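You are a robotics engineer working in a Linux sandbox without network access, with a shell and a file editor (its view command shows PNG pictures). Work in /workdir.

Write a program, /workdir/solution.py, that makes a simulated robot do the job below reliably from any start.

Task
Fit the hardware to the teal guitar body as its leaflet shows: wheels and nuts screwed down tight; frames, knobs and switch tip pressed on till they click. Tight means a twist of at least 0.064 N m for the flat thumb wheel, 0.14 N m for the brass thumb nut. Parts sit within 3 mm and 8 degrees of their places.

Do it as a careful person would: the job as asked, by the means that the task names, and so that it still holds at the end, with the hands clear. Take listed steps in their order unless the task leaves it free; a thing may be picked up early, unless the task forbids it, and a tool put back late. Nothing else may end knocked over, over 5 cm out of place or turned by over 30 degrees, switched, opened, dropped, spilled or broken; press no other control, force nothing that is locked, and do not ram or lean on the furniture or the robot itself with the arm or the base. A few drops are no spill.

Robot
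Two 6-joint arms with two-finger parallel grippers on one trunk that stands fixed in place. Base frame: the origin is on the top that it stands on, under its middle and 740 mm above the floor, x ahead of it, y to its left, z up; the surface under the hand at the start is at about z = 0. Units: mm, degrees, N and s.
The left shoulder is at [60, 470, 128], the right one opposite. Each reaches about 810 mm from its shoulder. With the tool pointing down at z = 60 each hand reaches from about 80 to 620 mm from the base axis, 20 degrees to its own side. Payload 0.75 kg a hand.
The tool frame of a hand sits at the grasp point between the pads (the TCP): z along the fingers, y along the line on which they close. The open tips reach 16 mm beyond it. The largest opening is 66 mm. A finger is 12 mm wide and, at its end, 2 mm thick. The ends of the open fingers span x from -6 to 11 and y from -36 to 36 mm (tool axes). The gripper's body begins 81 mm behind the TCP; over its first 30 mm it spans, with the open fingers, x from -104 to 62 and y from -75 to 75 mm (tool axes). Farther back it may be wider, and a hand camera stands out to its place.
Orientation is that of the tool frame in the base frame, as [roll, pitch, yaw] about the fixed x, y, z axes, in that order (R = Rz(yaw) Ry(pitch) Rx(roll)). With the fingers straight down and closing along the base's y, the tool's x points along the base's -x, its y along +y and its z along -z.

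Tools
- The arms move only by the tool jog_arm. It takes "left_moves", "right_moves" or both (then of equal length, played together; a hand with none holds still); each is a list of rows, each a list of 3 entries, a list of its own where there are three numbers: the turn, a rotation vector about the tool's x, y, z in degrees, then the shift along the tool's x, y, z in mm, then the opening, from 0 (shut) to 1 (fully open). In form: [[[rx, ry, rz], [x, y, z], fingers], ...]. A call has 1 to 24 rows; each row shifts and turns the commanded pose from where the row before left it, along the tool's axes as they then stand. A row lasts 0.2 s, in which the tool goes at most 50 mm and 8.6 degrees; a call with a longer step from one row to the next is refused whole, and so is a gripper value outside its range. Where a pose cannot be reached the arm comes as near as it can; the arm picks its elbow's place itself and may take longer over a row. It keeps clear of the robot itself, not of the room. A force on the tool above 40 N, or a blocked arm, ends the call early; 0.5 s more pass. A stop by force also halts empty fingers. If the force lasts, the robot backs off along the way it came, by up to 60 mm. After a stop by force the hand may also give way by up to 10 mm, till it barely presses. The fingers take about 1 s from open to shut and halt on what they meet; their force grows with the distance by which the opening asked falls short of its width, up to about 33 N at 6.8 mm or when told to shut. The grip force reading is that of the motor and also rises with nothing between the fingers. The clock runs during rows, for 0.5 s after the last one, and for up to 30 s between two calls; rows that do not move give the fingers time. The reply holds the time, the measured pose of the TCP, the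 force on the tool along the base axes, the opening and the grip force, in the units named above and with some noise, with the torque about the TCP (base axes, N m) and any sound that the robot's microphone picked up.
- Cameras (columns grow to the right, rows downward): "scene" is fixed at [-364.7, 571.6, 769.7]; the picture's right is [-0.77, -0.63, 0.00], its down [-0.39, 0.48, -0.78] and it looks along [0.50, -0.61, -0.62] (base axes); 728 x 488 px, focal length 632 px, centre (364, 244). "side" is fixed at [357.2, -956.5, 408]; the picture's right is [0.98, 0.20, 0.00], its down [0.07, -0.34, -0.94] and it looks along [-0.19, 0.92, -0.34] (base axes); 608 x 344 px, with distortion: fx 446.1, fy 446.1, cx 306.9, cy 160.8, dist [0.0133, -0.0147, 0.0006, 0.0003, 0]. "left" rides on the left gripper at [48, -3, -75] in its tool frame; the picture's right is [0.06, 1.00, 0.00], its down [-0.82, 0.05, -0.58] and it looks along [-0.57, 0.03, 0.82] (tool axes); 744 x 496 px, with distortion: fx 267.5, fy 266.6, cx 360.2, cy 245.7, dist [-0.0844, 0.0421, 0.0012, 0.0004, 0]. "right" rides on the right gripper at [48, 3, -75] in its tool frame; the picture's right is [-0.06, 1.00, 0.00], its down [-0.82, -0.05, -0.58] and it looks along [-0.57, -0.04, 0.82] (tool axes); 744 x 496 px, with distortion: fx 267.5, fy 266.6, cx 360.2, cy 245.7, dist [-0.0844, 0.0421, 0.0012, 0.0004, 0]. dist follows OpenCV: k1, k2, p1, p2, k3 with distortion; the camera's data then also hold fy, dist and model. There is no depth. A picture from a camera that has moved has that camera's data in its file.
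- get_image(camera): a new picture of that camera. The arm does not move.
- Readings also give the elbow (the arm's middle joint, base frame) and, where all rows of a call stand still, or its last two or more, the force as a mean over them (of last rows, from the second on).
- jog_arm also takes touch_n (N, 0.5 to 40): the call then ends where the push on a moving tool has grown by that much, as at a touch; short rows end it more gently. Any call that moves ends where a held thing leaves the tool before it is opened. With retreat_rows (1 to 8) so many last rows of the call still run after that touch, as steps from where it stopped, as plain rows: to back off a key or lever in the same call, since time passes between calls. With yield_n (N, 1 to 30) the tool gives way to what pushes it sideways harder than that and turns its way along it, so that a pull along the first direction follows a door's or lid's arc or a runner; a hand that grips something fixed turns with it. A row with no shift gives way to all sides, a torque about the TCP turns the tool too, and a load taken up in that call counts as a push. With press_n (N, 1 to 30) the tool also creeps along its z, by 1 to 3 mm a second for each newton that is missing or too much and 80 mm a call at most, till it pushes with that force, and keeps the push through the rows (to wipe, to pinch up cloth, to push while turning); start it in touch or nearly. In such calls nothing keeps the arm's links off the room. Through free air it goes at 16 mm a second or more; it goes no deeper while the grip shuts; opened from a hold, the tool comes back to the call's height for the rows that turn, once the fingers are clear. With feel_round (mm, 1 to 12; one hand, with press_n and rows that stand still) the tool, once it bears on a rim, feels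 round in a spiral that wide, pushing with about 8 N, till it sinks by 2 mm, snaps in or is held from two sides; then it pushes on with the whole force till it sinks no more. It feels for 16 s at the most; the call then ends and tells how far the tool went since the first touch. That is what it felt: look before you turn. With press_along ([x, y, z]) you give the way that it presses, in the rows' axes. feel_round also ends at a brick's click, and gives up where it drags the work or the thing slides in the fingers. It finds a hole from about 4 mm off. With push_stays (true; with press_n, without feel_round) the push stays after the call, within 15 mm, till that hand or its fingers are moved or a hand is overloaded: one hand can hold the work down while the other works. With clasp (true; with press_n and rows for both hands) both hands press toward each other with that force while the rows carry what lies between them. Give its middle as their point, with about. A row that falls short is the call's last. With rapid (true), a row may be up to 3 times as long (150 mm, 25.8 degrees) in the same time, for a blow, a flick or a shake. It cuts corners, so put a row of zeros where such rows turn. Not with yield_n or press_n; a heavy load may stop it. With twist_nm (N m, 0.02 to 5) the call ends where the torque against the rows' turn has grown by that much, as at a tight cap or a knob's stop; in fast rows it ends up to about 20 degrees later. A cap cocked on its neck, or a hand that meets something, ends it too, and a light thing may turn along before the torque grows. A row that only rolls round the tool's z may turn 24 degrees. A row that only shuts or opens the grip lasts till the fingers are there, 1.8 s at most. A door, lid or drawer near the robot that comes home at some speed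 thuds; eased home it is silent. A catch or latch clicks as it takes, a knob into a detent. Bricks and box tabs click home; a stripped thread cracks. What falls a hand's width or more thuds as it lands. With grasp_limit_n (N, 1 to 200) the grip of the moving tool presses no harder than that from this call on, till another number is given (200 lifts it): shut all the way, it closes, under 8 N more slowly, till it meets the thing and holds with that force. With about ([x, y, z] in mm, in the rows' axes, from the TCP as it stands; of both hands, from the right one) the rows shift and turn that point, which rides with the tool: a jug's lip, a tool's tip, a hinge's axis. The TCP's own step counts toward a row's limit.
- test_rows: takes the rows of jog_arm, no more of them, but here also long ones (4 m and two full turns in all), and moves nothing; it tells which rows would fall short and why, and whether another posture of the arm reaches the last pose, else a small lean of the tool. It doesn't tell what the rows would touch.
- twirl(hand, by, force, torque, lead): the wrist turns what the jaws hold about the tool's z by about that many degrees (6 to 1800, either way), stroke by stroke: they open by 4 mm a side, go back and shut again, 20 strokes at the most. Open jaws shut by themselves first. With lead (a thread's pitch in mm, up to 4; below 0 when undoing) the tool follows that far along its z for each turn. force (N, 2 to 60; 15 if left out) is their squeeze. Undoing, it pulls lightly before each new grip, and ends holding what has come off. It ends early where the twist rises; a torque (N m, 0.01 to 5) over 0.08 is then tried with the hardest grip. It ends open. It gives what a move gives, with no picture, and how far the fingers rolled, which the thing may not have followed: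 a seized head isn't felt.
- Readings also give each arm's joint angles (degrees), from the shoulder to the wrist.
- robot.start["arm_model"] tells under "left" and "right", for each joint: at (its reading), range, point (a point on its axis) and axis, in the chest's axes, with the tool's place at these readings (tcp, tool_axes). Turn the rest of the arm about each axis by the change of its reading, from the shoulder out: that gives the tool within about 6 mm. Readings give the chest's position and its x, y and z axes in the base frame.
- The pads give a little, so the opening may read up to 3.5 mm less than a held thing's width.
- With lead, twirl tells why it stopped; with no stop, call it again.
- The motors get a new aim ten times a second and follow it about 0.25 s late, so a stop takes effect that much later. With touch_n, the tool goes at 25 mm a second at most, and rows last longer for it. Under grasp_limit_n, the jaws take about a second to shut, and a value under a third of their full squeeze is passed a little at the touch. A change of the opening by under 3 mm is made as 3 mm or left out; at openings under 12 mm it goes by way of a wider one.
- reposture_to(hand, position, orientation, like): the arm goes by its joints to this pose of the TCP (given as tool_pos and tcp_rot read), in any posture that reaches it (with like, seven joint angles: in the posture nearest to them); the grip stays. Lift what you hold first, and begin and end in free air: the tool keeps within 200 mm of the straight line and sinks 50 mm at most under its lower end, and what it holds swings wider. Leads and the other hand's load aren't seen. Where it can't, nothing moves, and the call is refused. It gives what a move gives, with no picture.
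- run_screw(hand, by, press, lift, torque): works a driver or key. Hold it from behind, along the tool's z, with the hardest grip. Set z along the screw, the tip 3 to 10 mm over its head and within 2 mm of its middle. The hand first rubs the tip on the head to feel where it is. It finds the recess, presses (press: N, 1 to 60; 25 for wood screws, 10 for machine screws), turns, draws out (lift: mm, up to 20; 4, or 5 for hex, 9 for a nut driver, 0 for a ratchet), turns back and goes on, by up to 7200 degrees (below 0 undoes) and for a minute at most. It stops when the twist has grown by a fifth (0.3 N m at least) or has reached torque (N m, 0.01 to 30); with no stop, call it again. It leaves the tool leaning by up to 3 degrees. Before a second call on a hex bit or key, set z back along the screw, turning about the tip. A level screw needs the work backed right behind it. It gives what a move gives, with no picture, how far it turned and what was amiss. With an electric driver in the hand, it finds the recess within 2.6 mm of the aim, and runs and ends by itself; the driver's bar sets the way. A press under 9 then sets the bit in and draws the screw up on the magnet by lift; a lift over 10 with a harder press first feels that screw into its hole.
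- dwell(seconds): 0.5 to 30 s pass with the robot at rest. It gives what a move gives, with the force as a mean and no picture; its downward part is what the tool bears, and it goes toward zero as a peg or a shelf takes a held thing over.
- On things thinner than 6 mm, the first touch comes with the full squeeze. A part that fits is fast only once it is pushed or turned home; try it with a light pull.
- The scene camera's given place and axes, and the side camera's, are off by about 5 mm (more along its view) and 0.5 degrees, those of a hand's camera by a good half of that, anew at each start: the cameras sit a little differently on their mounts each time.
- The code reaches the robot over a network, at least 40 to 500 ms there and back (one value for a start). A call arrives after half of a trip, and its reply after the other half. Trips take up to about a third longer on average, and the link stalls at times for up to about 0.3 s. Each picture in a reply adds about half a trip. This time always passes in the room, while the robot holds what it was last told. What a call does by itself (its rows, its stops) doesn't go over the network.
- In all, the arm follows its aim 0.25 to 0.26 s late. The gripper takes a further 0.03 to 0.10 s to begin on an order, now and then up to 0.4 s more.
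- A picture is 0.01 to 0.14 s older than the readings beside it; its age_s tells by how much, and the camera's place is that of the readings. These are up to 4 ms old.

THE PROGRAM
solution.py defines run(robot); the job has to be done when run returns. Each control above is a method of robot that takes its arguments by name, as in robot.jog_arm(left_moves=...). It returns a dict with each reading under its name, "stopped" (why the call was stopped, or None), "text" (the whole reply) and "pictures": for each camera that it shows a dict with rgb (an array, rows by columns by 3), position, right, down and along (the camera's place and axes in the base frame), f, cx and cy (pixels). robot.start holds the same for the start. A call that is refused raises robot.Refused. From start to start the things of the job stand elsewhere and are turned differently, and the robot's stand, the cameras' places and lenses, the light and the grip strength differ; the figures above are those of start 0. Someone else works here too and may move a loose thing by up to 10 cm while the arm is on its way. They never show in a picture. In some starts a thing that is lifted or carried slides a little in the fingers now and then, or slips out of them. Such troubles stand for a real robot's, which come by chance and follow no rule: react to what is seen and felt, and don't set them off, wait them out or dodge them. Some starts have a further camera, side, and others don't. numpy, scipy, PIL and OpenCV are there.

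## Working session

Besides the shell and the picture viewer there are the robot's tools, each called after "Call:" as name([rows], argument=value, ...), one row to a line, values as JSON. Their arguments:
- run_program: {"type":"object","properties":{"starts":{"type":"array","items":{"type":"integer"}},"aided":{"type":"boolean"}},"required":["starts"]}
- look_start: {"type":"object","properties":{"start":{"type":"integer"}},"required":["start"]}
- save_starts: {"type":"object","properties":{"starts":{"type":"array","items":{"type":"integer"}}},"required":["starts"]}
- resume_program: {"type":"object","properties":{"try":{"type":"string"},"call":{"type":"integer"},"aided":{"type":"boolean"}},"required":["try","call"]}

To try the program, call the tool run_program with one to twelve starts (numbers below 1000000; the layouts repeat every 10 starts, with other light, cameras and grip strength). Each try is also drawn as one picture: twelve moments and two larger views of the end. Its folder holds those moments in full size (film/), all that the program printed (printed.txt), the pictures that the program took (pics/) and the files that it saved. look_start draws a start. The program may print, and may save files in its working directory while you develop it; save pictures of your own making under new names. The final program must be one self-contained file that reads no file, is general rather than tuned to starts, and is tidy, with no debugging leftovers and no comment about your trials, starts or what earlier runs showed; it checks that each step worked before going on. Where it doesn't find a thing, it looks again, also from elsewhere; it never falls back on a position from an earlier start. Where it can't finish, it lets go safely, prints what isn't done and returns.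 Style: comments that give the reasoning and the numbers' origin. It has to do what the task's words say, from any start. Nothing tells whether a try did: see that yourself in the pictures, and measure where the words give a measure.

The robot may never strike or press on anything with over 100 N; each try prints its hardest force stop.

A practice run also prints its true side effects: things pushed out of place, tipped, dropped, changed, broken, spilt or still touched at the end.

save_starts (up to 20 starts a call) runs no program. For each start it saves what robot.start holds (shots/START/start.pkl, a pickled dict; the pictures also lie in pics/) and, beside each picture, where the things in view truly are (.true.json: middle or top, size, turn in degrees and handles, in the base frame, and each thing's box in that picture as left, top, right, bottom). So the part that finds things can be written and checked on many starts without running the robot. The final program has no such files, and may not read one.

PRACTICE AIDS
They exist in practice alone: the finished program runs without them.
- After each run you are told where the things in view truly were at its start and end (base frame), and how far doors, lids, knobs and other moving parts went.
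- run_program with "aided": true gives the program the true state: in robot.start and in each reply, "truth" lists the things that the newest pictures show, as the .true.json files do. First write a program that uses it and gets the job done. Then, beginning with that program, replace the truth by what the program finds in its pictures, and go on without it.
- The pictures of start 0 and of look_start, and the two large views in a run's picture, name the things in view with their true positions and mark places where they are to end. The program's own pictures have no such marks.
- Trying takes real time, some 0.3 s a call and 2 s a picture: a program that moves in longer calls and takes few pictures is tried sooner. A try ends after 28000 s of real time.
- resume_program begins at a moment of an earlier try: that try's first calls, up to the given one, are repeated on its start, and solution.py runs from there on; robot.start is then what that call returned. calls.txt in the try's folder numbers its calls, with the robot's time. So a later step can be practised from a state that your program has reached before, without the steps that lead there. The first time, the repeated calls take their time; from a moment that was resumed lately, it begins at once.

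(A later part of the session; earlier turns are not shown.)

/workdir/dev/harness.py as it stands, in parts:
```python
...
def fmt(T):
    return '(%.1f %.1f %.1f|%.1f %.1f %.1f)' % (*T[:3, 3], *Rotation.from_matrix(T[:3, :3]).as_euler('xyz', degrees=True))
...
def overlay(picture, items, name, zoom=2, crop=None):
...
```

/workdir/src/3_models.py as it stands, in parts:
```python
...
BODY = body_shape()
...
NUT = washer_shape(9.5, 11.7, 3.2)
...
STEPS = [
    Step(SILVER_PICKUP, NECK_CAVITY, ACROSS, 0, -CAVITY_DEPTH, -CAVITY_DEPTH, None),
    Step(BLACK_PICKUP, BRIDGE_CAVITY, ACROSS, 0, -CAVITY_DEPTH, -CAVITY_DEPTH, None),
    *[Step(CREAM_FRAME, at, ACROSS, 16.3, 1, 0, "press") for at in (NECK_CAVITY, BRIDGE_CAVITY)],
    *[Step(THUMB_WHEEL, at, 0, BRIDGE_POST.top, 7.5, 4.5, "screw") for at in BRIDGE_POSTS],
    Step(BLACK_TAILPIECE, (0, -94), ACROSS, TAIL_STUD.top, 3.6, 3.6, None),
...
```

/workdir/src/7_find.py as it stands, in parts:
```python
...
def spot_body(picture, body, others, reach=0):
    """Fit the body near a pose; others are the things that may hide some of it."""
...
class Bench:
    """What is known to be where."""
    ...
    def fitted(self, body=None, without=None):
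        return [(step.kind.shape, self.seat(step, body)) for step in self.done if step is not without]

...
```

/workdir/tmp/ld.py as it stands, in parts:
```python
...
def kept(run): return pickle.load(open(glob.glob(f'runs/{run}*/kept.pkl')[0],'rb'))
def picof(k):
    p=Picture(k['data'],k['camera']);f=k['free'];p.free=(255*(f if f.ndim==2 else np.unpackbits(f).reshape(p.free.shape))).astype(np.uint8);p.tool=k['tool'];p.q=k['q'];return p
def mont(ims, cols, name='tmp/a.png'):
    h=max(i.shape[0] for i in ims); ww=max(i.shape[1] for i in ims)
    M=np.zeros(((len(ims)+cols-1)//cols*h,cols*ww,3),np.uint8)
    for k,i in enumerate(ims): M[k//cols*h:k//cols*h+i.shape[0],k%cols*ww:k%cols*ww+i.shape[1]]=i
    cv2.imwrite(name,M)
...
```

```bash
cd /workdir
cat > tmp/t10.py <<'E'
exec(open('tmp/ld.py').read())
def note(*a): print(*a)
run='023_start41'; K=kept(run); B,cal=pickle.load(open(f'runs/{run}/cal.pkl','rb')); ims=[]
for k in K:
    if k['n'] in(715,719):
        p=picof(k); b=Bench([],k['B']); b.done=STEPS[:9]
        hid=[(NUT,k['P'])]
        f=spot_body(p,B,b.fitted(B)+hid); print(k['n'],fmt(B),fmt(f.pose),f.support,f.count,fmt(k['B']))
        ims.append(overlay(p,[(BODY,k['B'])]+b.fitted(k['B'])+hid,'',1)); ims.append(overlay(p,[(BODY,f.pose)]+b.fitted(f.pose)+hid,'',1))
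mont(ims,2)
E
python3 tmp/t10.py; python3 - <<'E'
import glob,re,numpy as np,collections
S=collections.defaultdict(list)
for f in glob.glob('/workdir/runs/02[23]_*/notes.txt'):
    kind=None
    for l in open(f):
        m=re.match(r'\[\d+\] ===== \d+ (.*?) (held|placed| |$)',l)
        if m: kind=m[1]
        m=re.match(r'\[\d+\] spot \(.*\) z \S+ (\S+)',l)
        if m: S['spot',kind].append(float(m[1]))
        m=re.match(r'\[\d+\] in hand \(.*\) (\S+)',l)
        if m: S['hand',kind].append(float(m[1]))
        m=re.match(r'\[\d+\]   body \(.*\) (\S+)',l)
        if m: S['body',kind].append(float(m[1]))
        m=re.match(r'\[\d+\] inspect \(.*\) (\S+)',l)
        if m: S['insp',kind].append(float(m[1]))
for k in sorted(S): v=np.sort(S[k]); print(k,len(v),'med',np.median(v),'low',*v[:12])
E
grep -h "pull" runs/02[23]*/notes.txt | cut -d']' -f2- | tr '\n' ';' | tr -s ' '
```

```text
715 (344.5 -57.3 42.0|0.0 0.0 0.7) (344.3 -58.2 41.8|0.0 0.4 0.2) 0.6466165413533834 133 (340.1 -58.2 43.7|-0.4 0.1 1.1)
719 (344.5 -57.3 42.0|0.0 0.0 0.7) (344.6 -58.6 41.8|0.3 0.5 0.0) 0.6326530612244898 98 (339.4 -58.5 43.1|-0.4 -0.1 1.2)
('body', 'black knob') 63 med 0.9 low 0.8 0.84 0.84 0.85 0.86 0.86 0.86 0.86 0.86 0.87 0.87 0.87
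('body', 'black pickup') 56 med 0.96 low 0.83 0.84 0.86 0.87 0.9 0.9 0.93 0.93 0.93 0.94 0.94 0.94
('body', 'bridge') 59 med 0.97 low 0.89 0.89 0.91 0.93 0.93 0.93 0.94 0.95 0.95 0.95 0.95 0.95
('body', 'gold knob') 73 med 0.97 low 0.87 0.88 0.89 0.9 0.9 0.9 0.9 0.91 0.91 0.91 0.91 0.92
('body', 'pickguard') 44 med 0.9 low 0.8 0.82 0.83 0.83 0.84 0.84 0.84 0.86 0.86 0.86 0.86 0.87
('body', 'pickup frame') 85 med 0.96 low 0.84 0.86 0.86 0.87 0.88 0.88 0.89 0.89 0.89 0.89 0.9 0.9
('body', 'silver pickup') 55 med 0.97 low 0.61 0.64 0.68 0.74 0.79 0.79 0.81 0.92 0.92 0.93 0.93 0.93
('body', 'switch ring') 44 med 0.87 low 0.77 0.79 0.79 0.8 0.81 0.81 0.81 0.82 0.82 0.82 0.82 0.82
('body', 'switch tip') 73 med 0.96 low 0.85 0.89 0.89 0.89 0.89 0.9 0.9 0.9 0.9 0.9 0.91 0.91
('body', 'tailpiece') 52 med 0.975 low 0.8 0.87 0.89 0.89 0.91 0.91 0.92 0.92 0.93 0.94 0.94 0.94
('body', 'thumb nut') 247 med 0.95 low 0.73 0.74 0.77 0.79 0.81 0.86 0.87 0.88 0.88 0.88 0.88 0.89
('body', 'thumb wheel') 156 med 0.95 low 0.88 0.89 0.9 0.9 0.9 0.91 0.91 0.91 0.92 0.92 0.92 0.92
('hand', 'black knob') 63 med 0.85 low 0.68 0.73 0.74 0.75 0.75 0.76 0.77 0.77 0.77 0.77 0.79 0.79
('hand', 'black pickup') 42 med 0.795 low 0.62 0.62 0.64 0.67 0.67 0.67 0.68 0.68 0.68 0.75 0.75 0.77
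('hand', 'bridge') 39 med 0.85 low 0.44 0.46 0.47 0.74 0.76 0.78 0.79 0.79 0.8 0.8 0.81 0.81
('hand', 'gold knob') 72 med 0.84 low 0.7 0.71 0.72 0.73 0.74 0.75 0.76 0.76 0.77 0.77 0.78 0.78
('hand', 'pickguard') 33 med 0.93 low 0.75 0.82 0.87 0.88 0.89 0.9 0.9 0.91 0.91 0.91 0.91 0.92
('hand', 'pickup frame') 81 med 0.81 low 0.68 0.69 0.69 0.71 0.71 0.72 0.72 0.72 0.72 0.73 0.73 0.73
('hand', 'silver pickup') 42 med 0.875 low 0.61 0.61 0.63 0.77 0.78 0.79 0.79 0.79 0.8 0.8 0.81 0.81
('hand', 'switch ring') 33 med 0.75 low 0.49 0.52 0.54 0.56 0.58 0.67 0.67 0.68 0.71 0.71 0.71 0.72
('hand', 'switch tip') 62 med 0.875 low 0.58 0.61 0.61 0.71 0.71 0.73 0.75 0.75 0.75 0.77 0.77 0.78
('hand', 'tailpiece') 39 med 0.93 low 0.89 0.9 0.9 0.91 0.91 0.91 0.91 0.91 0.92 0.92 0.92 0.92
('hand', 'thumb nut') 88 med 0.955 low 0.73 0.8 0.8 0.81 0.81 0.83 0.84 0.84 0.84 0.87 0.88 0.9
('hand', 'thumb wheel') 78 med 0.93 low 0.83 0.85 0.85 0.85 0.86 0.86 0.86 0.86 0.87 0.87 0.88 0.88
('insp', 'black pickup') 14 med 0.98 low 0.64 0.84 0.87 0.89 0.92 0.93 0.96 1.0 1.02 1.03 1.03 1.07
('insp', 'bridge') 20 med 0.985 low 0.21 0.25 0.26 0.26 0.29 0.32 0.32 0.43 0.96 0.98 0.99 1.01
('insp', 'pickguard') 11 med 0.99 low 0.96 0.96 0.98 0.98 0.98 0.99 1.0 1.0 1.01 1.02 1.04
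('insp', 'silver pickup') 13 med 1.22 low 1.11 1.14 1.19 1.19 1.21 1.21 1.22 1.23 1.25 1.25 1.26 1.26
('insp', 'switch ring') 11 med 0.95 low 0.79 0.8 0.84 0.89 0.89 0.95 0.95 0.99 1.0 1.02 1.06
('insp', 'switch tip') 21 med 1.0 low 0.52 0.61 0.61 0.72 0.86 0.91 0.96 0.96 0.98 0.98 1.0 1.0
('insp', 'tailpiece') 13 med 0.93 low 0.85 0.9 0.9 0.9 0.9 0.92 0.93 0.94 0.95 0.97 0.98 1.01
('spot', 'black knob') 41 med 1.08 low 0.18 0.66 0.74 0.87 0.87 0.9 0.92 0.94 0.95 0.99 1.01 1.01
('spot', 'black pickup') 33 med 1.08 low 0.19 0.79 0.86 0.87 0.88 0.93 0.99 1.01 1.02 1.04 1.06 1.06
('spot', 'bridge') 36 med 1.085 low 0.58 0.59 0.77 0.8 0.81 0.84 0.92 0.96 1.01 1.02 1.03 1.05
('spot', 'gold knob') 41 med 1.09 low 0.22 0.84 0.97 0.98 1.0 1.0 1.01 1.01 1.01 1.02 1.03 1.03
('spot', 'pickguard') 22 med 1.05 low 1.03 1.03 1.03 1.03 1.03 1.04 1.04 1.04 1.05 1.05 1.05 1.05
('spot', 'pickup frame') 52 med 0.985 low 0.87 0.88 0.88 0.88 0.89 0.89 0.9 0.9 0.9 0.91 0.92 0.92
('spot', 'silver pickup') 29 med 1.14 low 0.13 0.79 0.81 0.91 1.04 1.05 1.06 1.07 1.07 1.09 1.11 1.12
('spot', 'switch ring') 22 med 1.16 low 0.95 0.97 1.02 1.04 1.08 1.1 1.11 1.11 1.11 1.15 1.15 1.17
('spot', 'switch tip') 72 med 0.91 low 0.25 0.48 0.52 0.61 0.64 0.65 0.65 0.67 0.68 0.68 0.71 0.71
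('spot', 'tailpiece') 29 med 1.03 low 0.31 0.91 0.92 0.93 0.94 0.95 0.97 0.98 0.98 1.0 1.0 1.01
('spot', 'thumb nut') 66 med 1.02 low 0.22 0.46 0.83 0.83 0.84 0.87 0.88 0.91 0.91 0.93 0.94 0.94
('spot', 'thumb wheel') 52 med 0.97 low 0.9 0.9 0.91 0.91 0.92 0.92 0.92 0.92 0.92 0.92 0.92 0.92
 pull [-0.1 -0. -0.1] [ 1.8 3.3 -9.4]; pull [ 0.08 0.11 -0.01] [ 2.9 3.4 -5.2]; pull [-1.89 -2.1 -0.14] [ -0.2 1.8 -14.2]; pull [-0.64 -0.29 0.1 ] [ 0.6 1.3 -9.1]; pull [0. 0. 0.] [ 2.2 2.9 -9.8]; pull [0. 0.02 0.11] [ 1.6 1.3 -3.5]; pull [-0.12 -0.12 0.18] [ 1. 2.4 -12.6]; pull [-0.74 -0.34 0.17] [ 1.2 0.5 -9.7]; pull [-0.29 -0.33 0.21] [ 2. 4.1 -9.7]; pull [-0.38 -0.35 0.21] [-1.8 -0.8 -7.9]; pull [-0.1 -0. 0.2] [ 2.8 4.5 -10.4]; pull [-0.09 -0.03 0.21] [ 2.1 2.8 -9.8]; pull [-0.76 -0.96 0.28] [ 3. 4.7 -6.8]; pull [-0.37 -0.35 0.31] [-0.9 -0.3 -8.2]; pull [-0.03 -0.02 0.17] [ 5.8 7.5 -10.8]; pull [-0.01 -0.05 0.27] [ 1. 1.5 -5. ]; pull [-0.97 -1.16 0.32] [ -0.8 -1.3 -10.9]; pull [-0.09 -0.01 0.1 ] [-1.4 -2.3 -7. ]; pull [-0.08 -0.11 0.2 ] [ 1.7 3.2 -12.6]; pull [-0.96 -0.14 0.42] [ 0.4 0.2 -7.1]; pull [ 0.02 -0. 0.1 ] [ 1.4 2.6 -7. ]; pull [-0.62 -0.67 0.1 ] [ 1.5 0.5 -6.1]; pull [-1.23 -0.88 0.29] [ 1.9 2.4 -13.8]; pull [-0.6 -0.6 0.51] [-2.3 -1.8 -9.4]; pull [-0.01 -0.02 0.09] [-1. 0.3 -9.2]; pull [-0.52 -0.34 0.08] [-1. -0.1 -9.1]; pull [-0.09 -0.22 0.2 ] [ 0.3 0.1 -10.3]; pull [ 0. -0.1 0.2] [ 1.7 3.2 -5.1]; pull [-0.44 -0.82 0.4 ] [ 0.8 2.6 -13.8]; pull [ 0.01 -0.1 0.2 ] [ 0.3 0.4 -8. ]; pull [-0.1 0.08 0.09] [ -1.8 -2. -10.3]; pull [-0.09 0.1 0.2 ] [ 0.4 1. -6.7]; pull [-0.02 0. 0.1 ] [ 2.2 4.1 -7.4]; pull [-0.93 -0.86 0.08] [ 3.2 1.9 -8.5]; pull [-0.01 0.08 -0.02] [ 1.6 1.5 -9.2]; pull [-0.32 -0.23 -0.03] [-1.1 -0.7 -8.9]; pull [-0.5 -0.36 0.05] [ 1.5 2.6 -12.3]; pull [-0.11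 0.09 -0.02] [ 1.5 2. -6.5]; pull [ 0. -0.1 0.2] [ 3.4 3.7 -9.4]; pull [-0. -0.03 0.21] [ 2. 2.2 -4.7]; pull [ 0.1 -0.1 0.2] [ 4.4 5.6 -10.2]; pull [-0.76 -0.85 0.13] [-0.6 1.3 -9.3]; pull [-0.11 0.13 0.03] [ 2.7 4.2 -7.4]; pull [-0.11 0.07 -0.04] [ 0.6 2.1 -6.8]; pull [-1.01 -0.61 0.3 ] [ 1.5 3.3 -13.2]; pull [-2.73 -2.59 0.16] [-1.1 -0.5 -1.8]; pull [-0.31 -0.59 0.45] [ 3. 3.2 -11. ]; pull [ 0.01 -0.08 0.19] [-1.8 -1.7 -7.3]; pull [-0.99 -1.05 0.27] [ 0.7 2. -13.2]; pull [-0.13 -0.01 0.17] [ 1.1 1.1 -9.2];
```

View /workdir/tmp/a.png

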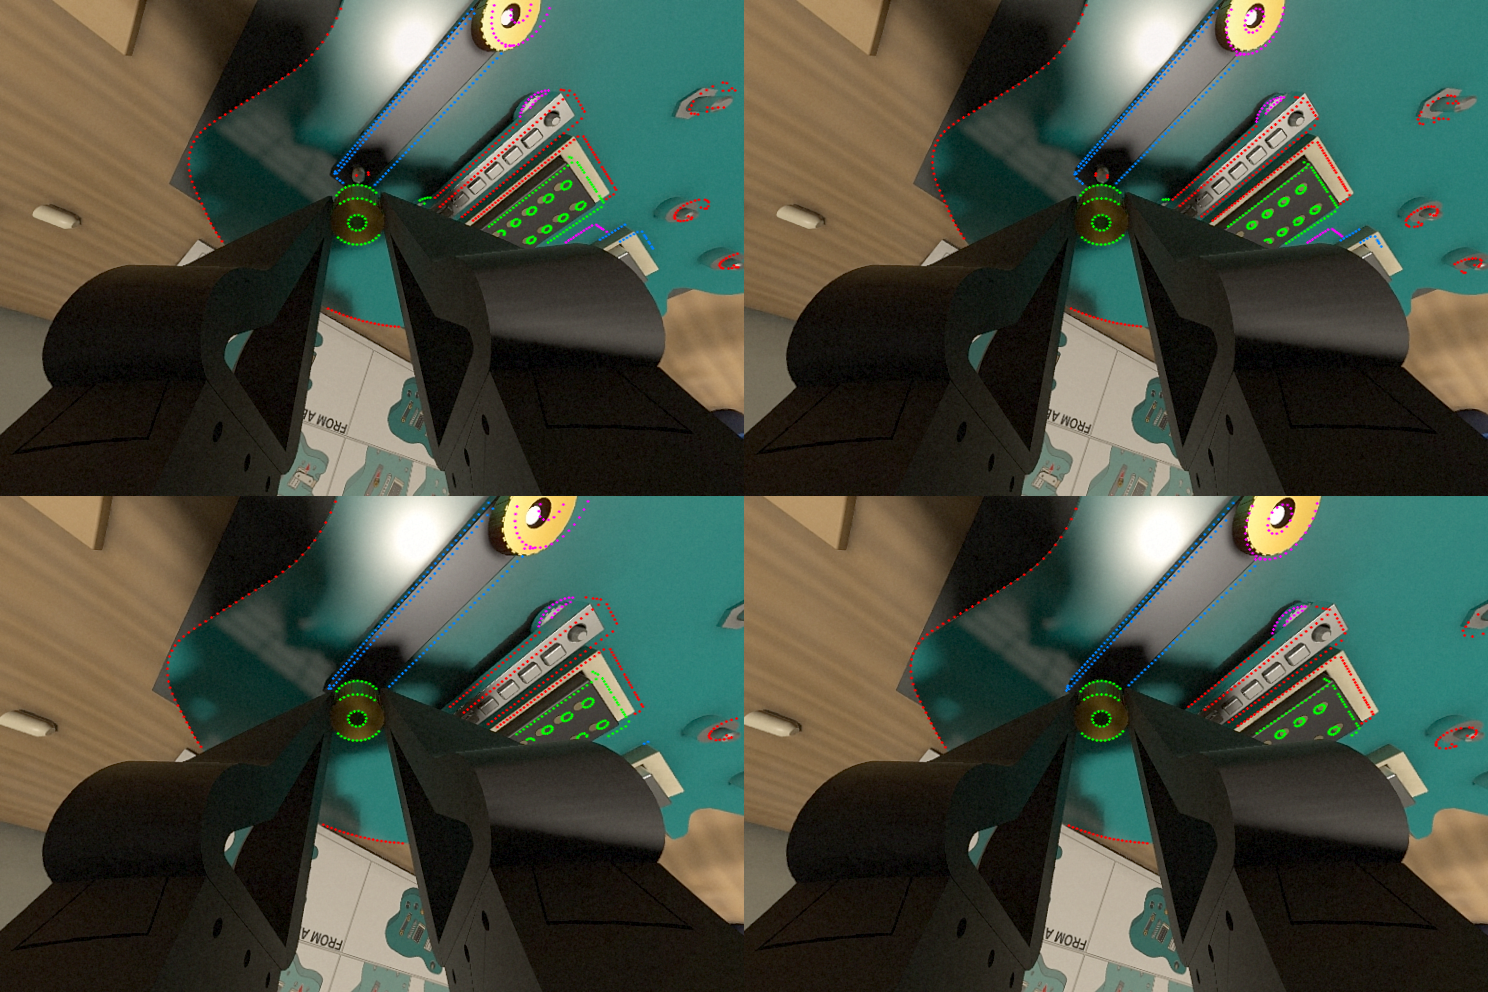

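```bash
cd /workdir && wc -l src/* && cat mk.sh && cat src/8_job*
```

```text
    74 src/1_base.py
   129 src/2_shapes.py
   154 src/3_models.py
   282 src/4_vision.py
   327 src/5_arm.py
   314 src/6_plan.py
   365 src/7_find.py
   552 src/8_job.py
  2197 total
#!/bin/bash
# usage: mk.sh [dev script]  -> builds solution.py (without a script: the final file, with the #D lines stripped)
cd /workdir
if [ -z "$1" ]; then cat src/[0-9]*.py | grep -v '#D$' > solution.py; else cat src/[0-9]*.py dev/harness.py "$@" > solution.py; fi
python3 -m py_compile solution.py && wc -l solution.py


# ---------------------------------------------------------------- the job

# Body points, camera yaws and distances for the survey; each arm looks at its own half.
SURVEY_VIEWS = {
    "right": [((0, -40), 45, 260), ((0, -70), 100, 200), ((-70, -60), 0, 190), ((30, -60), 60, 165),
              ((-80, -90), 130, 165)],
    "left": [((0, 110), -45, 260), ((0, 90), -100, 200), ((-60, 110), 0, 190), ((50, 120), -60, 165),
             ((-60, 100), -130, 165)]}
ASTRAY = 5.0          # a hand that is this far to the side of its aim has slid off the post
STROKE = 160 * DEG    # the last joint turns this far each way, 20 degrees short of its stops
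# The twist reading holds up to 0.14 N m of friction; beyond that, these are 1.6 times what is asked or more.
TIGHT = {THUMB_WHEEL: 0.30, THUMB_NUT: 0.36}


def level(T):
    return standing(*T[:2, 3], BODY_HEIGHT, heading(T))


def over_seat(step, height):
    """The pose, in the body's axes, of a step's part with its underside at this height."""
    return standing(*step.at, height, step.yaw)


class Job:
    def __init__(self, robot):
        self.robot, self.bench = robot, None
        self.arms = [Arm(robot, side) for side in ("right", "left")]
        self.arm = self.arms[0]   # the one at work
        self.body = None          # the body's pose in its last picture
        # The kind of part that it holds, that part's pose in the tool's axes and its width between the jaws.
        self.held = self.grip = self.span = None
        self.offers = 0           # how often the part has been brought to its place in this grip
        self.placed = False       # whether the present step's part is on its post or in its cavity
        self.thread = None        # the angle that a part which has caught its thread has yet to turn
        self.lost = None          # the point at which a part went missing, till it is looked for

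    # -------- getting about and looking

    def go(self, arm, T):
        """Travel with one arm, after the other has made way."""
        terrain = self.bench.terrain()
        if arm is not self.arm:
            travel(self.arm, terrain, parking(self.arm))
        self.arm = arm
        load = apply(self.grip, corner_points(self.held.shape)) if self.held else np.zeros((0, 3))
        travel(arm, terrain, T, load)

    def view(self, arm, point, distance, yaw=0.0, pitch=0.0):
        """A list with a picture of the point, which is empty if the arm cannot get to see it."""
        if not self.held:
            arm.opening = FULL_OPENING
        try:
            if arm is not self.arm:
                self.go(self.arm, parking(self.arm))
            self.go(arm, viewpoint(arm, self.bench.terrain(), np.array(point, float), distance, yaw, pitch))
        except NoWay:
            return []
        return [arm.look()]

    def survey(self):
        """Find the cameras' mounts, the body, the joints' offsets and the leaflet."""
        for arm in self.arms:
            self.arm, arm.offsets = arm, np.zeros(6)
            first = find_mount(arm.snap(), arm.told_mount, arm.width)
            arm.follow([parking(arm)])
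            second = find_mount(arm.snap(), arm.told_mount, arm.width)
            arm.mount, support = max(first, second, key=lambda found: found[1])
            note(arm.side, 'mount', round(first[1], 2), round(second[1], 2), fv(inv(first[0]) @ second[0]))   #D
            if support < 0.4:
                raise Trouble(f"the {arm.side} hand's camera does not show its fingers")
        survey = Survey(self.arms, search_body(Picture(self.robot.get_image(camera="scene")["pictures"]["scene"])))
        self.bench = Bench(self.arms, survey.body)
        card_views = []
        for arm in self.arms:
            sights = 0
            for at, yaw, distance in SURVEY_VIEWS[arm.side] * 2:
                for picture in self.view(arm, apply(survey.body, (*at, 0)), distance, yaw * DEG):
                    found = spot_body_roughly(picture, survey.body if sights else search_body(picture))
                    if found.support > 0.7:
                        survey.add(arm, picture, found)
                        self.bench.body, sights = level(survey.body), sights + 1
                    else: note('survey', arm.side, fv(inv(survey.body) @ found.pose), round(found.support, 2))   #D
                if sights == len(SURVEY_VIEWS[arm.side]):
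                    break
            if sights < 2:
                raise Trouble(f"the {arm.side} hand's camera does not find the guitar")
            side = np.sign(arm.shoulder[1])
            card_views += self.view(arm, (survey.body[0, 3] + 240, 90 * side, 90), 330, -20 * DEG * side, -35 * DEG)
        for picture in card_views:
            picture.arm.locate(picture)
        self.bench.find_card(card_views)
        note('body', fmt(self.bench.body), 'card', fmt(self.bench.card), [arm.offsets / DEG for arm in self.arms])   #D

    def find_body(self):
        """Look for the body anew, from high over where it was."""
        for yaw in np.array([45, 100, 0]) * DEG * -np.sign(self.arm.shoulder[1]):
            for picture in self.view(self.arm, self.bench.body[:3, 3], 280, yaw):
                start = search_body(picture)
                found = spot_body_roughly(picture, start, self.bench.fitted(start))
                note('find body', fmt(found.pose), round(found.support, 2))   #D
                if found.support > 0.6:
                    self.bench.body = level(found.pose)
                    return

    def scan(self, yaw=0.0, distance=240):
        """Pictures of the bench on both sides of the guitar, and between it and the trunk."""
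        pictures = []
        for arm in sorted(self.arms, key=lambda arm: arm is not self.arm):
            side = np.sign(arm.shoulder[1])
            row = [(x, 305 * side - 25) for x in range(610, 0, -65)]
            for at in row + [(70, 170 * side), (140, 130 * side), (110, 50 * side)]:
                pictures += self.view(arm, (*at, 0), distance, -yaw * side, 15 * DEG)
        return pictures

    def look_around(self, point, radius=50):
        """Pictures from all round a point, with the nearer arm."""
        arm = min(self.arms, key=lambda arm: norm(arm.shoulder - point))
        ring = np.array([(1, 0), (0, 1), (-1, 0), (0, -1), (0, 0)]) * radius + point[:2]
        return [picture for i, at in enumerate(ring)
                for picture in self.view(arm, (*at, 0), 215, (i % 3 - 1) * 30 * DEG, 10 * DEG)]

    def seek(self, kind):
        """Find the missing parts of a kind: first where one was lost, then all over."""
        bench, point = self.bench, self.lost
        searches = [lambda: self.look_around(bench.body[:3, 3], 90) + self.scan(),
                    lambda: self.scan(50 * DEG, 200)]
        if point is not None:
            searches[:0] = [lambda: self.look_around(point), lambda: self.look_around(point, 120)]
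        for search_there in searches:
            pictures = search_there()
            for picture in pictures: keep(picture, 'seek', side=picture.arm.side)   #D
            bench.find_parts(pictures)
            self.lost = None
            note('seek', kind.name, [fmt(part.pose) for part in bench.spare(kind)], truth_of(kind))   #D
            if not bench.missing(kind):
                break
        if not bench.spare(kind):
            raise Trouble("it is nowhere to be seen")

    # -------- taking up and putting down

    def plan(self, step):
        """The spare part that is easiest to bring to a step's place, and its next transfer."""
        options = [(plan(self.arms, self.bench, part, step), part) for part in self.bench.spare(step.kind)]
        way, part = min(options, key=lambda option: option[0].cost)
        if not np.isfinite(way.cost):
            way = plan_shove(self.arms, self.bench, part)
        note('plan', part.kind.name, way.arm.side, round(way.cost, 1), fmt(part.pose), 'tool', fmt(way.pick @ DOWN), way.purpose, way.purpose != 'fit' and fmt(way.goal) or '')   #D
        return part, way

    def fetch(self, step):
        """Get a part into a hand that can fit it, with new grips on the way if need be."""
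        for _ in range(10):
            if self.lost is not None or not self.bench.spare(step.kind):
                self.seek(step.kind)
            part, way = self.plan(step)
            if not self.grasp(part, way):
                continue
            if way.purpose == "shove":
                self.shove(way)
                continue
            self.arm.move(shift(z=30) @ self.arm.tool, 8)
            self.check_grip()
            if way.purpose == "fit":
                return
            self.put_down([way.goal])
        raise Trouble("it could not be got into a hand")

    def grasp(self, part, way):
        """Shut the fingers on a part; False if a close look calls for a new plan."""
        arm, kind, bench = way.arm, part.kind, self.bench
        part.pose, hold = way.start, inv(way.start) @ way.pick
        arm.opening = way.opening
        self.go(arm, shift(z=PICK_RISE) @ way.pick)
        floors = bench.floors(part)
        # The scan's pictures place a part to 10 mm, this hand's first one to 1 mm.
        for reach in (14, 3):
            picture = arm.look()
            found = spot(picture, kind, part.pose, reach, floors)
            note('spot', fv(inv(part.pose) @ found.pose), 'z %.1f' % underside(kind, found.pose), round(found.support / kind.clarity, 2), found.count, truth_of(kind, found.pose))   #D
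            crop(picture, [(kind.shape, found.pose)], middle(kind, found.pose), 'spot', P=found.pose)   #D
            if found.support < 0.55 * kind.clarity:
                bench.loose.remove(part)
                bench.phantoms.append(part)
                self.lost = middle(kind, part.pose)
                return False
            turned, part.pose = norm(to_vector(inv(part.pose) @ found.pose)[3:]), found.pose
            if turned > 12 * DEG or not arm.reaches(part.pose @ hold):
                return False
            if reach > 3:
                arm.move(shift(z=22) @ part.pose @ hold)
        # From here on the fingers may move it, so after any trouble it has to be looked for.
        bench.loose.remove(part)
        self.lost = middle(kind, part.pose)
        arm.ease(part.pose @ hold)
        note('at grip', arm.miss(part.pose @ hold))   #D
        self.shut(kind, part.pose, way.span, way.opening if way.purpose == "shove" else way.span + 3)
        note('shut', arm.width, arm.miss(part.pose @ hold))   #D
        self.lost, self.offers = None, 0
        return True

    def shut(self, kind, T, span, widest):
        self.arm.set_fingers(0)
        self.held, self.grip, self.span = kind, squared(kind, inv(self.arm.tool) @ T), span
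        self.check_grip()
        if self.arm.width > widest:
            self.let_go()
            raise Trouble("the fingers have caught something else")

    def holding(self):
        """The pads give by up to 3.5 mm; jaws that are closer than that hold nothing."""
        return self.arm.width > max(self.span - 5, self.span / 2)

    def check_grip(self):
        if not self.holding():
            raise Trouble("it is not between the fingers")

    def shove(self, way):
        """Draw a pinched part across the bench, just clear of it, and let it go there."""
        arm, start = self.arm, self.arm.tool
        end = shift(*way.goal[:3, 3] - way.start[:3, 3]) @ start
        arm.follow([shift(z=4) @ start] + arm.line(shift(z=4) @ end, 8, shift(z=4) @ start) + [end], touching=True)
        note('shoved', arm.miss(end), arm.force, arm.width)   #D
        self.lost = middle(self.held, way.goal)
        self.let_go()

    def see_held(self, pictures):
        """Add a picture to those of the held part, and fit its pose between the fingers in all."""
        self.check_grip()
        pictures.append(self.arm.look())
        found = spot_in_hand(pictures, self.held, self.grip)
        note('in hand', fv(shift(*-PAD) @ found.pose @ inv(self.grip) @ shift(*PAD)), round(found.support, 2), found.count, 'w', self.arm.width)   #D
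        return found

    def suiting(self, goals, rise):
        """Of these poses for the held part and all their spins, the one that suits its grip best."""
        kind = self.held
        goals = np.concatenate([spun(kind, goal) for goal in goals])
        cost, _ = effort(self.arm, self.bench.terrain(), kind, goals @ inv(self.grip), kind.width + SHUT_GAP, rise)
        return goals[cost.argmin()] if np.isfinite(cost.min()) else None

    def put_down(self, spots=()):
        """Put the held part on the bench, at one of these spots if the grip allows."""
        arm, kind = self.arm, self.held
        self.grip = self.see_held([]).pose
        goal = self.suiting(spots, PICK_RISE) if spots else None
        if goal is None:
            free = free_spots(self.bench.terrain(), kind)
            goal = self.suiting(free, PICK_RISE)
        if goal is None:
            # It has turned too far in the fingers to be laid flat, so it is set on its lowest corner.
            hanging = pose((DOWN @ self.grip)[:3, :3])
            goal = self.suiting([shift(*T[:2, 3], -underside(kind, hanging)) @ hanging for T in free], PICK_RISE)
        if goal is None:
            raise Trouble("there is no place to put it down")
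        self.go(arm, shift(z=30) @ goal @ inv(self.grip))
        self.grip = self.see_held([]).pose
        for height in (20, 13, 6):
            arm.move(shift(z=height) @ goal @ inv(self.grip))
        sunk = arm.lower(goal @ inv(self.grip), 12)
        note('put down', fmt(goal), 'sunk %.1f' % sunk)   #D
        self.bench.loose.append(Part(kind, shift(*arm.miss(goal @ inv(self.grip))[:2]) @ goal))
        self.let_go()

    def let_go(self):
        arm = self.arm
        arm.relax()
        arm.set_fingers(max(arm.width + 1.5, self.span) + RELEASE_GAP)
        self.held = None
        arm.move(shift(z=35) @ arm.tool, 8)

    # -------- fitting

    def see_place(self, picture, step, seat, hiding, reach=0):
        """Where a picture shows the pose seat, which is in the body's axes."""
        body = self.body
        found = spot_body(picture, body, self.bench.fitted(body) + hiding, reach)
        note('  body', fv(inv(body @ seat) @ found.pose @ seat), round(found.support, 2), found.count)   #D
        if found.support < 0.5:
            crop(picture, [(BODY, found.pose)], found.pose[:3, 3], 'nobody') if 0 else keep(picture, 'nobody', B=body)   #D
            self.find_body()
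            raise Trouble("the guitar is not where it was")
        self.body, self.bench.body = found.pose, level(found.pose)
        if step.kind is not CREAM_FRAME or self.placed:
            return self.body @ seat
        # A frame has to go over its pickup, which has a millimetre of play in its cavity.
        pickup = self.body @ seat @ shift(z=-CAVITY_DEPTH)
        found = fit([picture], PICKUP, pickup, (0.7, 0.7, 0.1, 0.003, 0.003, 0.02), hiding, (3, 2, 1.5))
        note('  pickup', fv(inv(pickup) @ found.pose), round(found.support, 2))   #D
        return found.pose @ shift(z=CAVITY_DEPTH)

    def align(self, step):
        """Bring the held part over its place; returns its pose when seated.

        Part and place are measured in one picture, so the arm's own errors drop out.
        """
        arm, above = self.arm, step.entry - step.seat
        self.offers += 1
        goal = self.suiting([self.bench.seat(step)], above + HOVERS[0])
        if goal is None or self.offers > 3:
            self.put_down()
            raise Trouble("the grip does not suit the place")
        self.body, seat = self.bench.body, inv(self.bench.body) @ goal
        self.go(arm, shift(z=above + HOVERS[0]) @ goal @ inv(self.grip))
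        pictures = []
        for height in HOVERS:
            found = self.see_held(pictures)
            picture, hiding = pictures[-1], [(step.kind.shape, pictures[-1].tool @ found.pose)]
            goal = self.see_place(picture, step, seat, hiding, 12 if height == HOVERS[0] else 0)
            if height in (HOVERS[0], HOVERS[-1]): crop(picture, hiding + [(BODY, self.body)] + self.bench.fitted(self.body), middle(step.kind, hiding[0][1]), 'align', P=hiding[0][1], B=self.body, G=self.grip)   #D
            # A part on a thread has to turn about the hand's own axis.
            askew = step.finish == "screw" and lean(DOWN @ found.pose) > 5 * DEG
            if found.support < 0.4 or askew or not arm.reaches(goal @ inv(found.pose)):
                self.put_down()
                raise Trouble("it has turned in the fingers")
            if height > HOVERS[-1]:
                arm.move(shift(z=above + HOVERS[len(pictures)]) @ goal @ inv(found.pose))
        self.grip = found.pose
        return goal

    def insert(self, step, goal):
        """Lower the held part onto its post or into its cavity, till it rests."""
        arm, depth = self.arm, step.entry - step.rest
        entry = shift(z=step.entry - step.seat) @ goal @ inv(self.grip)
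        arm.sounds.clear()
        arm.ease(shift(z=3) @ entry, heights=(0,))
        note('hover', arm.miss(entry))   #D
        sunk = arm.lower(entry, depth + 3)
        # The part's height between the fingers is known to 3 mm, which is all that a nut sinks.
        # A part that is to be pressed need only be well on its way.
        needed = depth / 2 if step.finish == "press" else depth - 3.5
        if sunk < min(needed, 3.5) or (sunk < 1.5 and self.offers > 1):
            needed += min(sunk, 0)
            arm.feel()
            note('felt', arm.miss(entry), arm.force)   #D
            if norm(arm.miss(entry)[:2]) < ASTRAY:
                sunk = arm.lower(shift(*arm.miss(entry)[:2]) @ entry, depth + 3)
        note('lowered', arm.miss(entry), 'of %.1f' % depth, truth_of(step.kind, goal))   #D
        self.check_grip()
        if sunk < needed or norm(arm.miss(entry)[:2]) > ASTRAY:
            raise Trouble("it did not go onto its place")
        self.placed = True

    def regrip(self, step):
        """Take hold of a part on its post, from straight above; on a thread, turned back for a full stroke."""
        arm, kind = self.arm, step.kind
        seat = over_seat(step, step.rest if self.thread is None else step.seat + max(self.thread, 0) / (2 * np.pi))
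        hold = shift(z=kind.grip) @ DOWN @ shift(*-PAD)
        # Any wider, the fingers would sweep the frame beside a wheel.
        opening = kind.width + (8 if kind is THUMB_WHEEL else 13)
        if self.held:
            arm.relax()
            arm.set_fingers(opening)
            self.held = None
            arm.roll(-STROKE - arm.q[5], self.grip[0, 3])
        else:
            self.body, hold = self.bench.body, turn(2, ACROSS) @ hold
            tools, roll = spun(kind, self.body @ seat) @ hold, -STROKE * (step.finish == "screw")
            costs = {arm: strain(arm, tools, 25) + np.abs(arm.angles(tools)[:, 5] - roll) for arm in self.arms}
            arm = min(costs, key=lambda arm: costs[arm].min())
            arm.opening = opening
            self.go(arm, shift(z=25) @ tools[costs[arm].argmin()])
        place = self.see_place(arm.look(), step, seat, [(kind.shape, self.body @ seat)], 6)
        spin = heading(inv(place) @ arm.tool @ inv(hold))
        place = place @ turn(2, spin if kind.spins == ROUND else spin - wrap(spin, np.pi))
        # From the pads' edge, 3 mm off their middle, the fingers walk off the part under load.
        off = apply(inv(place @ hold) @ arm.tool, PAD) - PAD
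        note('regrip', off, truth_of(kind, place))   #D
        if np.any(np.abs(off) > (2, 2.5, 2)):
            arm.follow([shift(z=z) @ place @ hold for z in (12, 24, 24, 20) if z > -off[2] - 5])
            arm.ease(place @ hold)
            note('  again', apply(inv(place @ hold) @ arm.tool, PAD) - PAD)   #D
        self.shut(kind, place, kind.width, kind.width + 3)

    def clicked(self):
        """A catch snaps as it takes and pops as it lets go."""
        sounds = re.findall("snap|click|pop", " ".join(self.arm.sounds))
        return bool(sounds) and sounds[-1] != "pop"

    def press(self, step):
        """Push harder and harder till the part clicks; if it does not, once more in an upright grip."""
        for last_try in (False, True):
            if not self.held:
                self.regrip(step)
            arm, start = self.arm, self.arm.tool
            # From about 28 N on, a part only slides in the fingers.
            for force in range(12, 29, 4):
                if self.clicked() or arm.force[2] > 28:
                    break
                arm.push(shift(z=arm.miss(start)[2]) @ start, force)
                note('push', force, arm.miss(start), arm.force, arm.width, arm.sounds)   #D
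            if last_try and not self.clicked():
                self.placed = False
                break
            self.let_go()
            if self.clicked():
                return
        raise Trouble("it did not click")

    def stroke(self, step, angle, **options):
        """Turn the part by up to this angle, with a new grip if need be; False if the twist stops it."""
        if not self.held or STROKE - self.arm.q[5] < min(angle, 70 * DEG):
            self.regrip(step)
        arm, before = self.arm, self.arm.q[5]
        free = arm.roll(min(angle, STROKE - before), self.grip[0, 3], **options)
        self.thread -= arm.q[5] - before
        self.check_grip()
        return free

    def catch_thread(self, step):
        """Give the part its first turn before letting go of it, and try it with a light pull."""
        if not self.held:
            self.regrip(step)
        arm, before = self.arm, self.arm.q[5]
        arm.roll(STROKE - before, self.grip[0, 3], twist_nm=0.1)
        start = arm.tool
        arm.move(shift(z=5) @ start, touching=True)
        note('pull', arm.miss(start), arm.force)   #D
        if arm.miss(start)[2] > 1.5:
            self.placed = False
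            raise Trouble("it has not caught its thread")
        arm.relax()
        self.thread = (step.rest - step.seat) * 2 * np.pi - (arm.q[5] - before)

    def screw(self, step):
        """Turn a part down its thread, which has a pitch of 1 mm, and tighten it."""
        if self.thread is None:
            self.catch_thread(step)
        # Fast strokes overshoot, so they end 30 degrees before the seat; the twist stop is a guard.
        for _ in range(12):
            if self.thread < 35 * DEG:
                break
            free = self.stroke(step, self.thread - 30 * DEG, twist_nm=0.1)
            note('stroke left %.0f tw %.2f w %.1f' % (self.thread / DEG, self.arm.twist, self.arm.width), self.arm.force, truth_of(step.kind, self.arm.tool))   #D
            if not free and self.thread < np.pi:
                break
        twists = []   #D
        doubted = False
        for _ in range(150):
            self.stroke(step, 3 * DEG)
            twists.append(round(float(self.arm.twist), 2))   #D
            if self.arm.twist > TIGHT[step.kind]:
                note('tight %.0f' % (self.thread / DEG), twists[-12:], self.arm.width, 'x %.1f' % self.grip[0, 3], truth_of(step.kind, self.arm.tool))   #D
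                self.let_go()
                # Long before the seat, the twist may come from a finger that has caught on something.
                if self.thread < 200 * DEG or doubted:
                    return
                doubted = True
        note('not tight', twists)   #D
        raise Trouble("it does not get tight")

    def examine(self, step):
        """Whether a step's part lies at its place, as seen from up to four sides.

        If not, it is put among the loose parts where it is seen, or else counted as lost.
        """
        kind, seat, seen = step.kind, over_seat(step, step.seat), []
        for yaw in (None, 70, -70, 0):
            self.body = self.bench.body
            point = middle(kind, self.body @ seat)
            for picture in [self.arm.look()] if yaw is None else self.view(self.arm, point, 150, yaw * DEG):
                place = self.see_place(picture, step, seat, [(kind.shape, self.body @ seat)], 6)
                found = spot_seated(picture, step, place, self.bench.fitted(self.body))
                off = inv(place) @ found.pose
                note('inspect', fv(off), round(found.support / kind.clarity, 2), found.count, truth_of(kind, place))   #D
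                crop(picture, [(kind.shape, found.pose)], middle(kind, found.pose), 'done', P=found.pose, B=self.body)   #D
                if found.support > 0.7 * kind.clarity:
                    # A single picture gives the height to 2.5 mm and the tilt to 3 degrees.
                    if norm(off[:2, 3]) < 3 and -4 < off[2, 3] < step.rest - step.seat + 4 and lean(off) < 6 * DEG:
                        return True
                    seen.append(found)
        if seen:
            self.bench.loose.append(Part(kind, max(seen, key=lambda found: found.support).pose))
        self.lost = None if seen else point
        return False

    def mount(self, step):
        """Carry out a step, or go on with it from where trouble cut it short."""
        note('=====', STEPS.index(step), step.kind.name, self.held and 'held' or '', self.placed and 'placed' or '')   #D
        if not self.placed and self.lost is not None and norm(self.lost[:2] - self.bench.seat(step)[:2, 3]) < 25:
            self.placed = self.examine(step)
        if not self.placed:
            if not self.held:
                self.fetch(step)
            self.insert(step, self.align(step))
        if step.finish == "press":
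            self.press(step)
        elif step.finish == "screw":
            self.screw(step)
        else:
            if self.held:
                self.let_go()
            self.placed = self.examine(step)
            if not self.placed:
                raise Trouble("it does not sit in its place")
        self.bench.done.append(step)
        self.placed, self.thread, self.lost = False, None, None

    def back_off(self):
        """After trouble, get the hand clear: with its part, if it has one that is not yet in place."""
        arm = self.arm
        arm.relax()
        if self.held and not self.holding() and self.thread is None:
            self.placed, self.lost = False, apply(arm.tool, PAD)
        if self.held and (self.placed or not self.holding()):
            self.let_go()
        elif arm.reaches(shift(z=30) @ arm.tool):
            arm.move(shift(z=30) @ arm.tool, 8)

    def persist(self, action, attempts):
        """Do something, again and again if it meets with trouble."""
        for attempt in range(attempts):
            try:
                if attempt:
                    self.back_off()
                return action()
            except Trouble as trouble:
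                note('TROUBLE', trouble)   #D
                if attempt == attempts - 1:
                    raise

    def withdraw(self):
        """End with empty hands, clear of the work."""
        if self.held:
            self.back_off()
        if self.held:
            self.put_down()
        if self.bench:
            self.go(self.arm, parking(self.arm))

    def run(self):
        steps = list(STEPS)
        try:
            self.persist(self.survey, 3)
            self.persist(lambda: self.bench.find_parts(self.scan()), 3)
            note('missing', [kind.name for kind in KINDS if self.bench.missing(kind)])   #D
            while steps:
                self.persist(lambda: self.mount(steps[0]), 14)
                steps.pop(0)
        except Trouble as trouble:
            print(f"Stopped at the {steps[0].kind.name}: {trouble}.")
            print("Not fitted:", ", ".join(step.kind.name for step in steps))
        try:
            self.persist(self.withdraw, 3)
        except Trouble as trouble:
            print(f"The hand is not clear: {trouble}.")


def run(robot):
    Job(robot).run()
```

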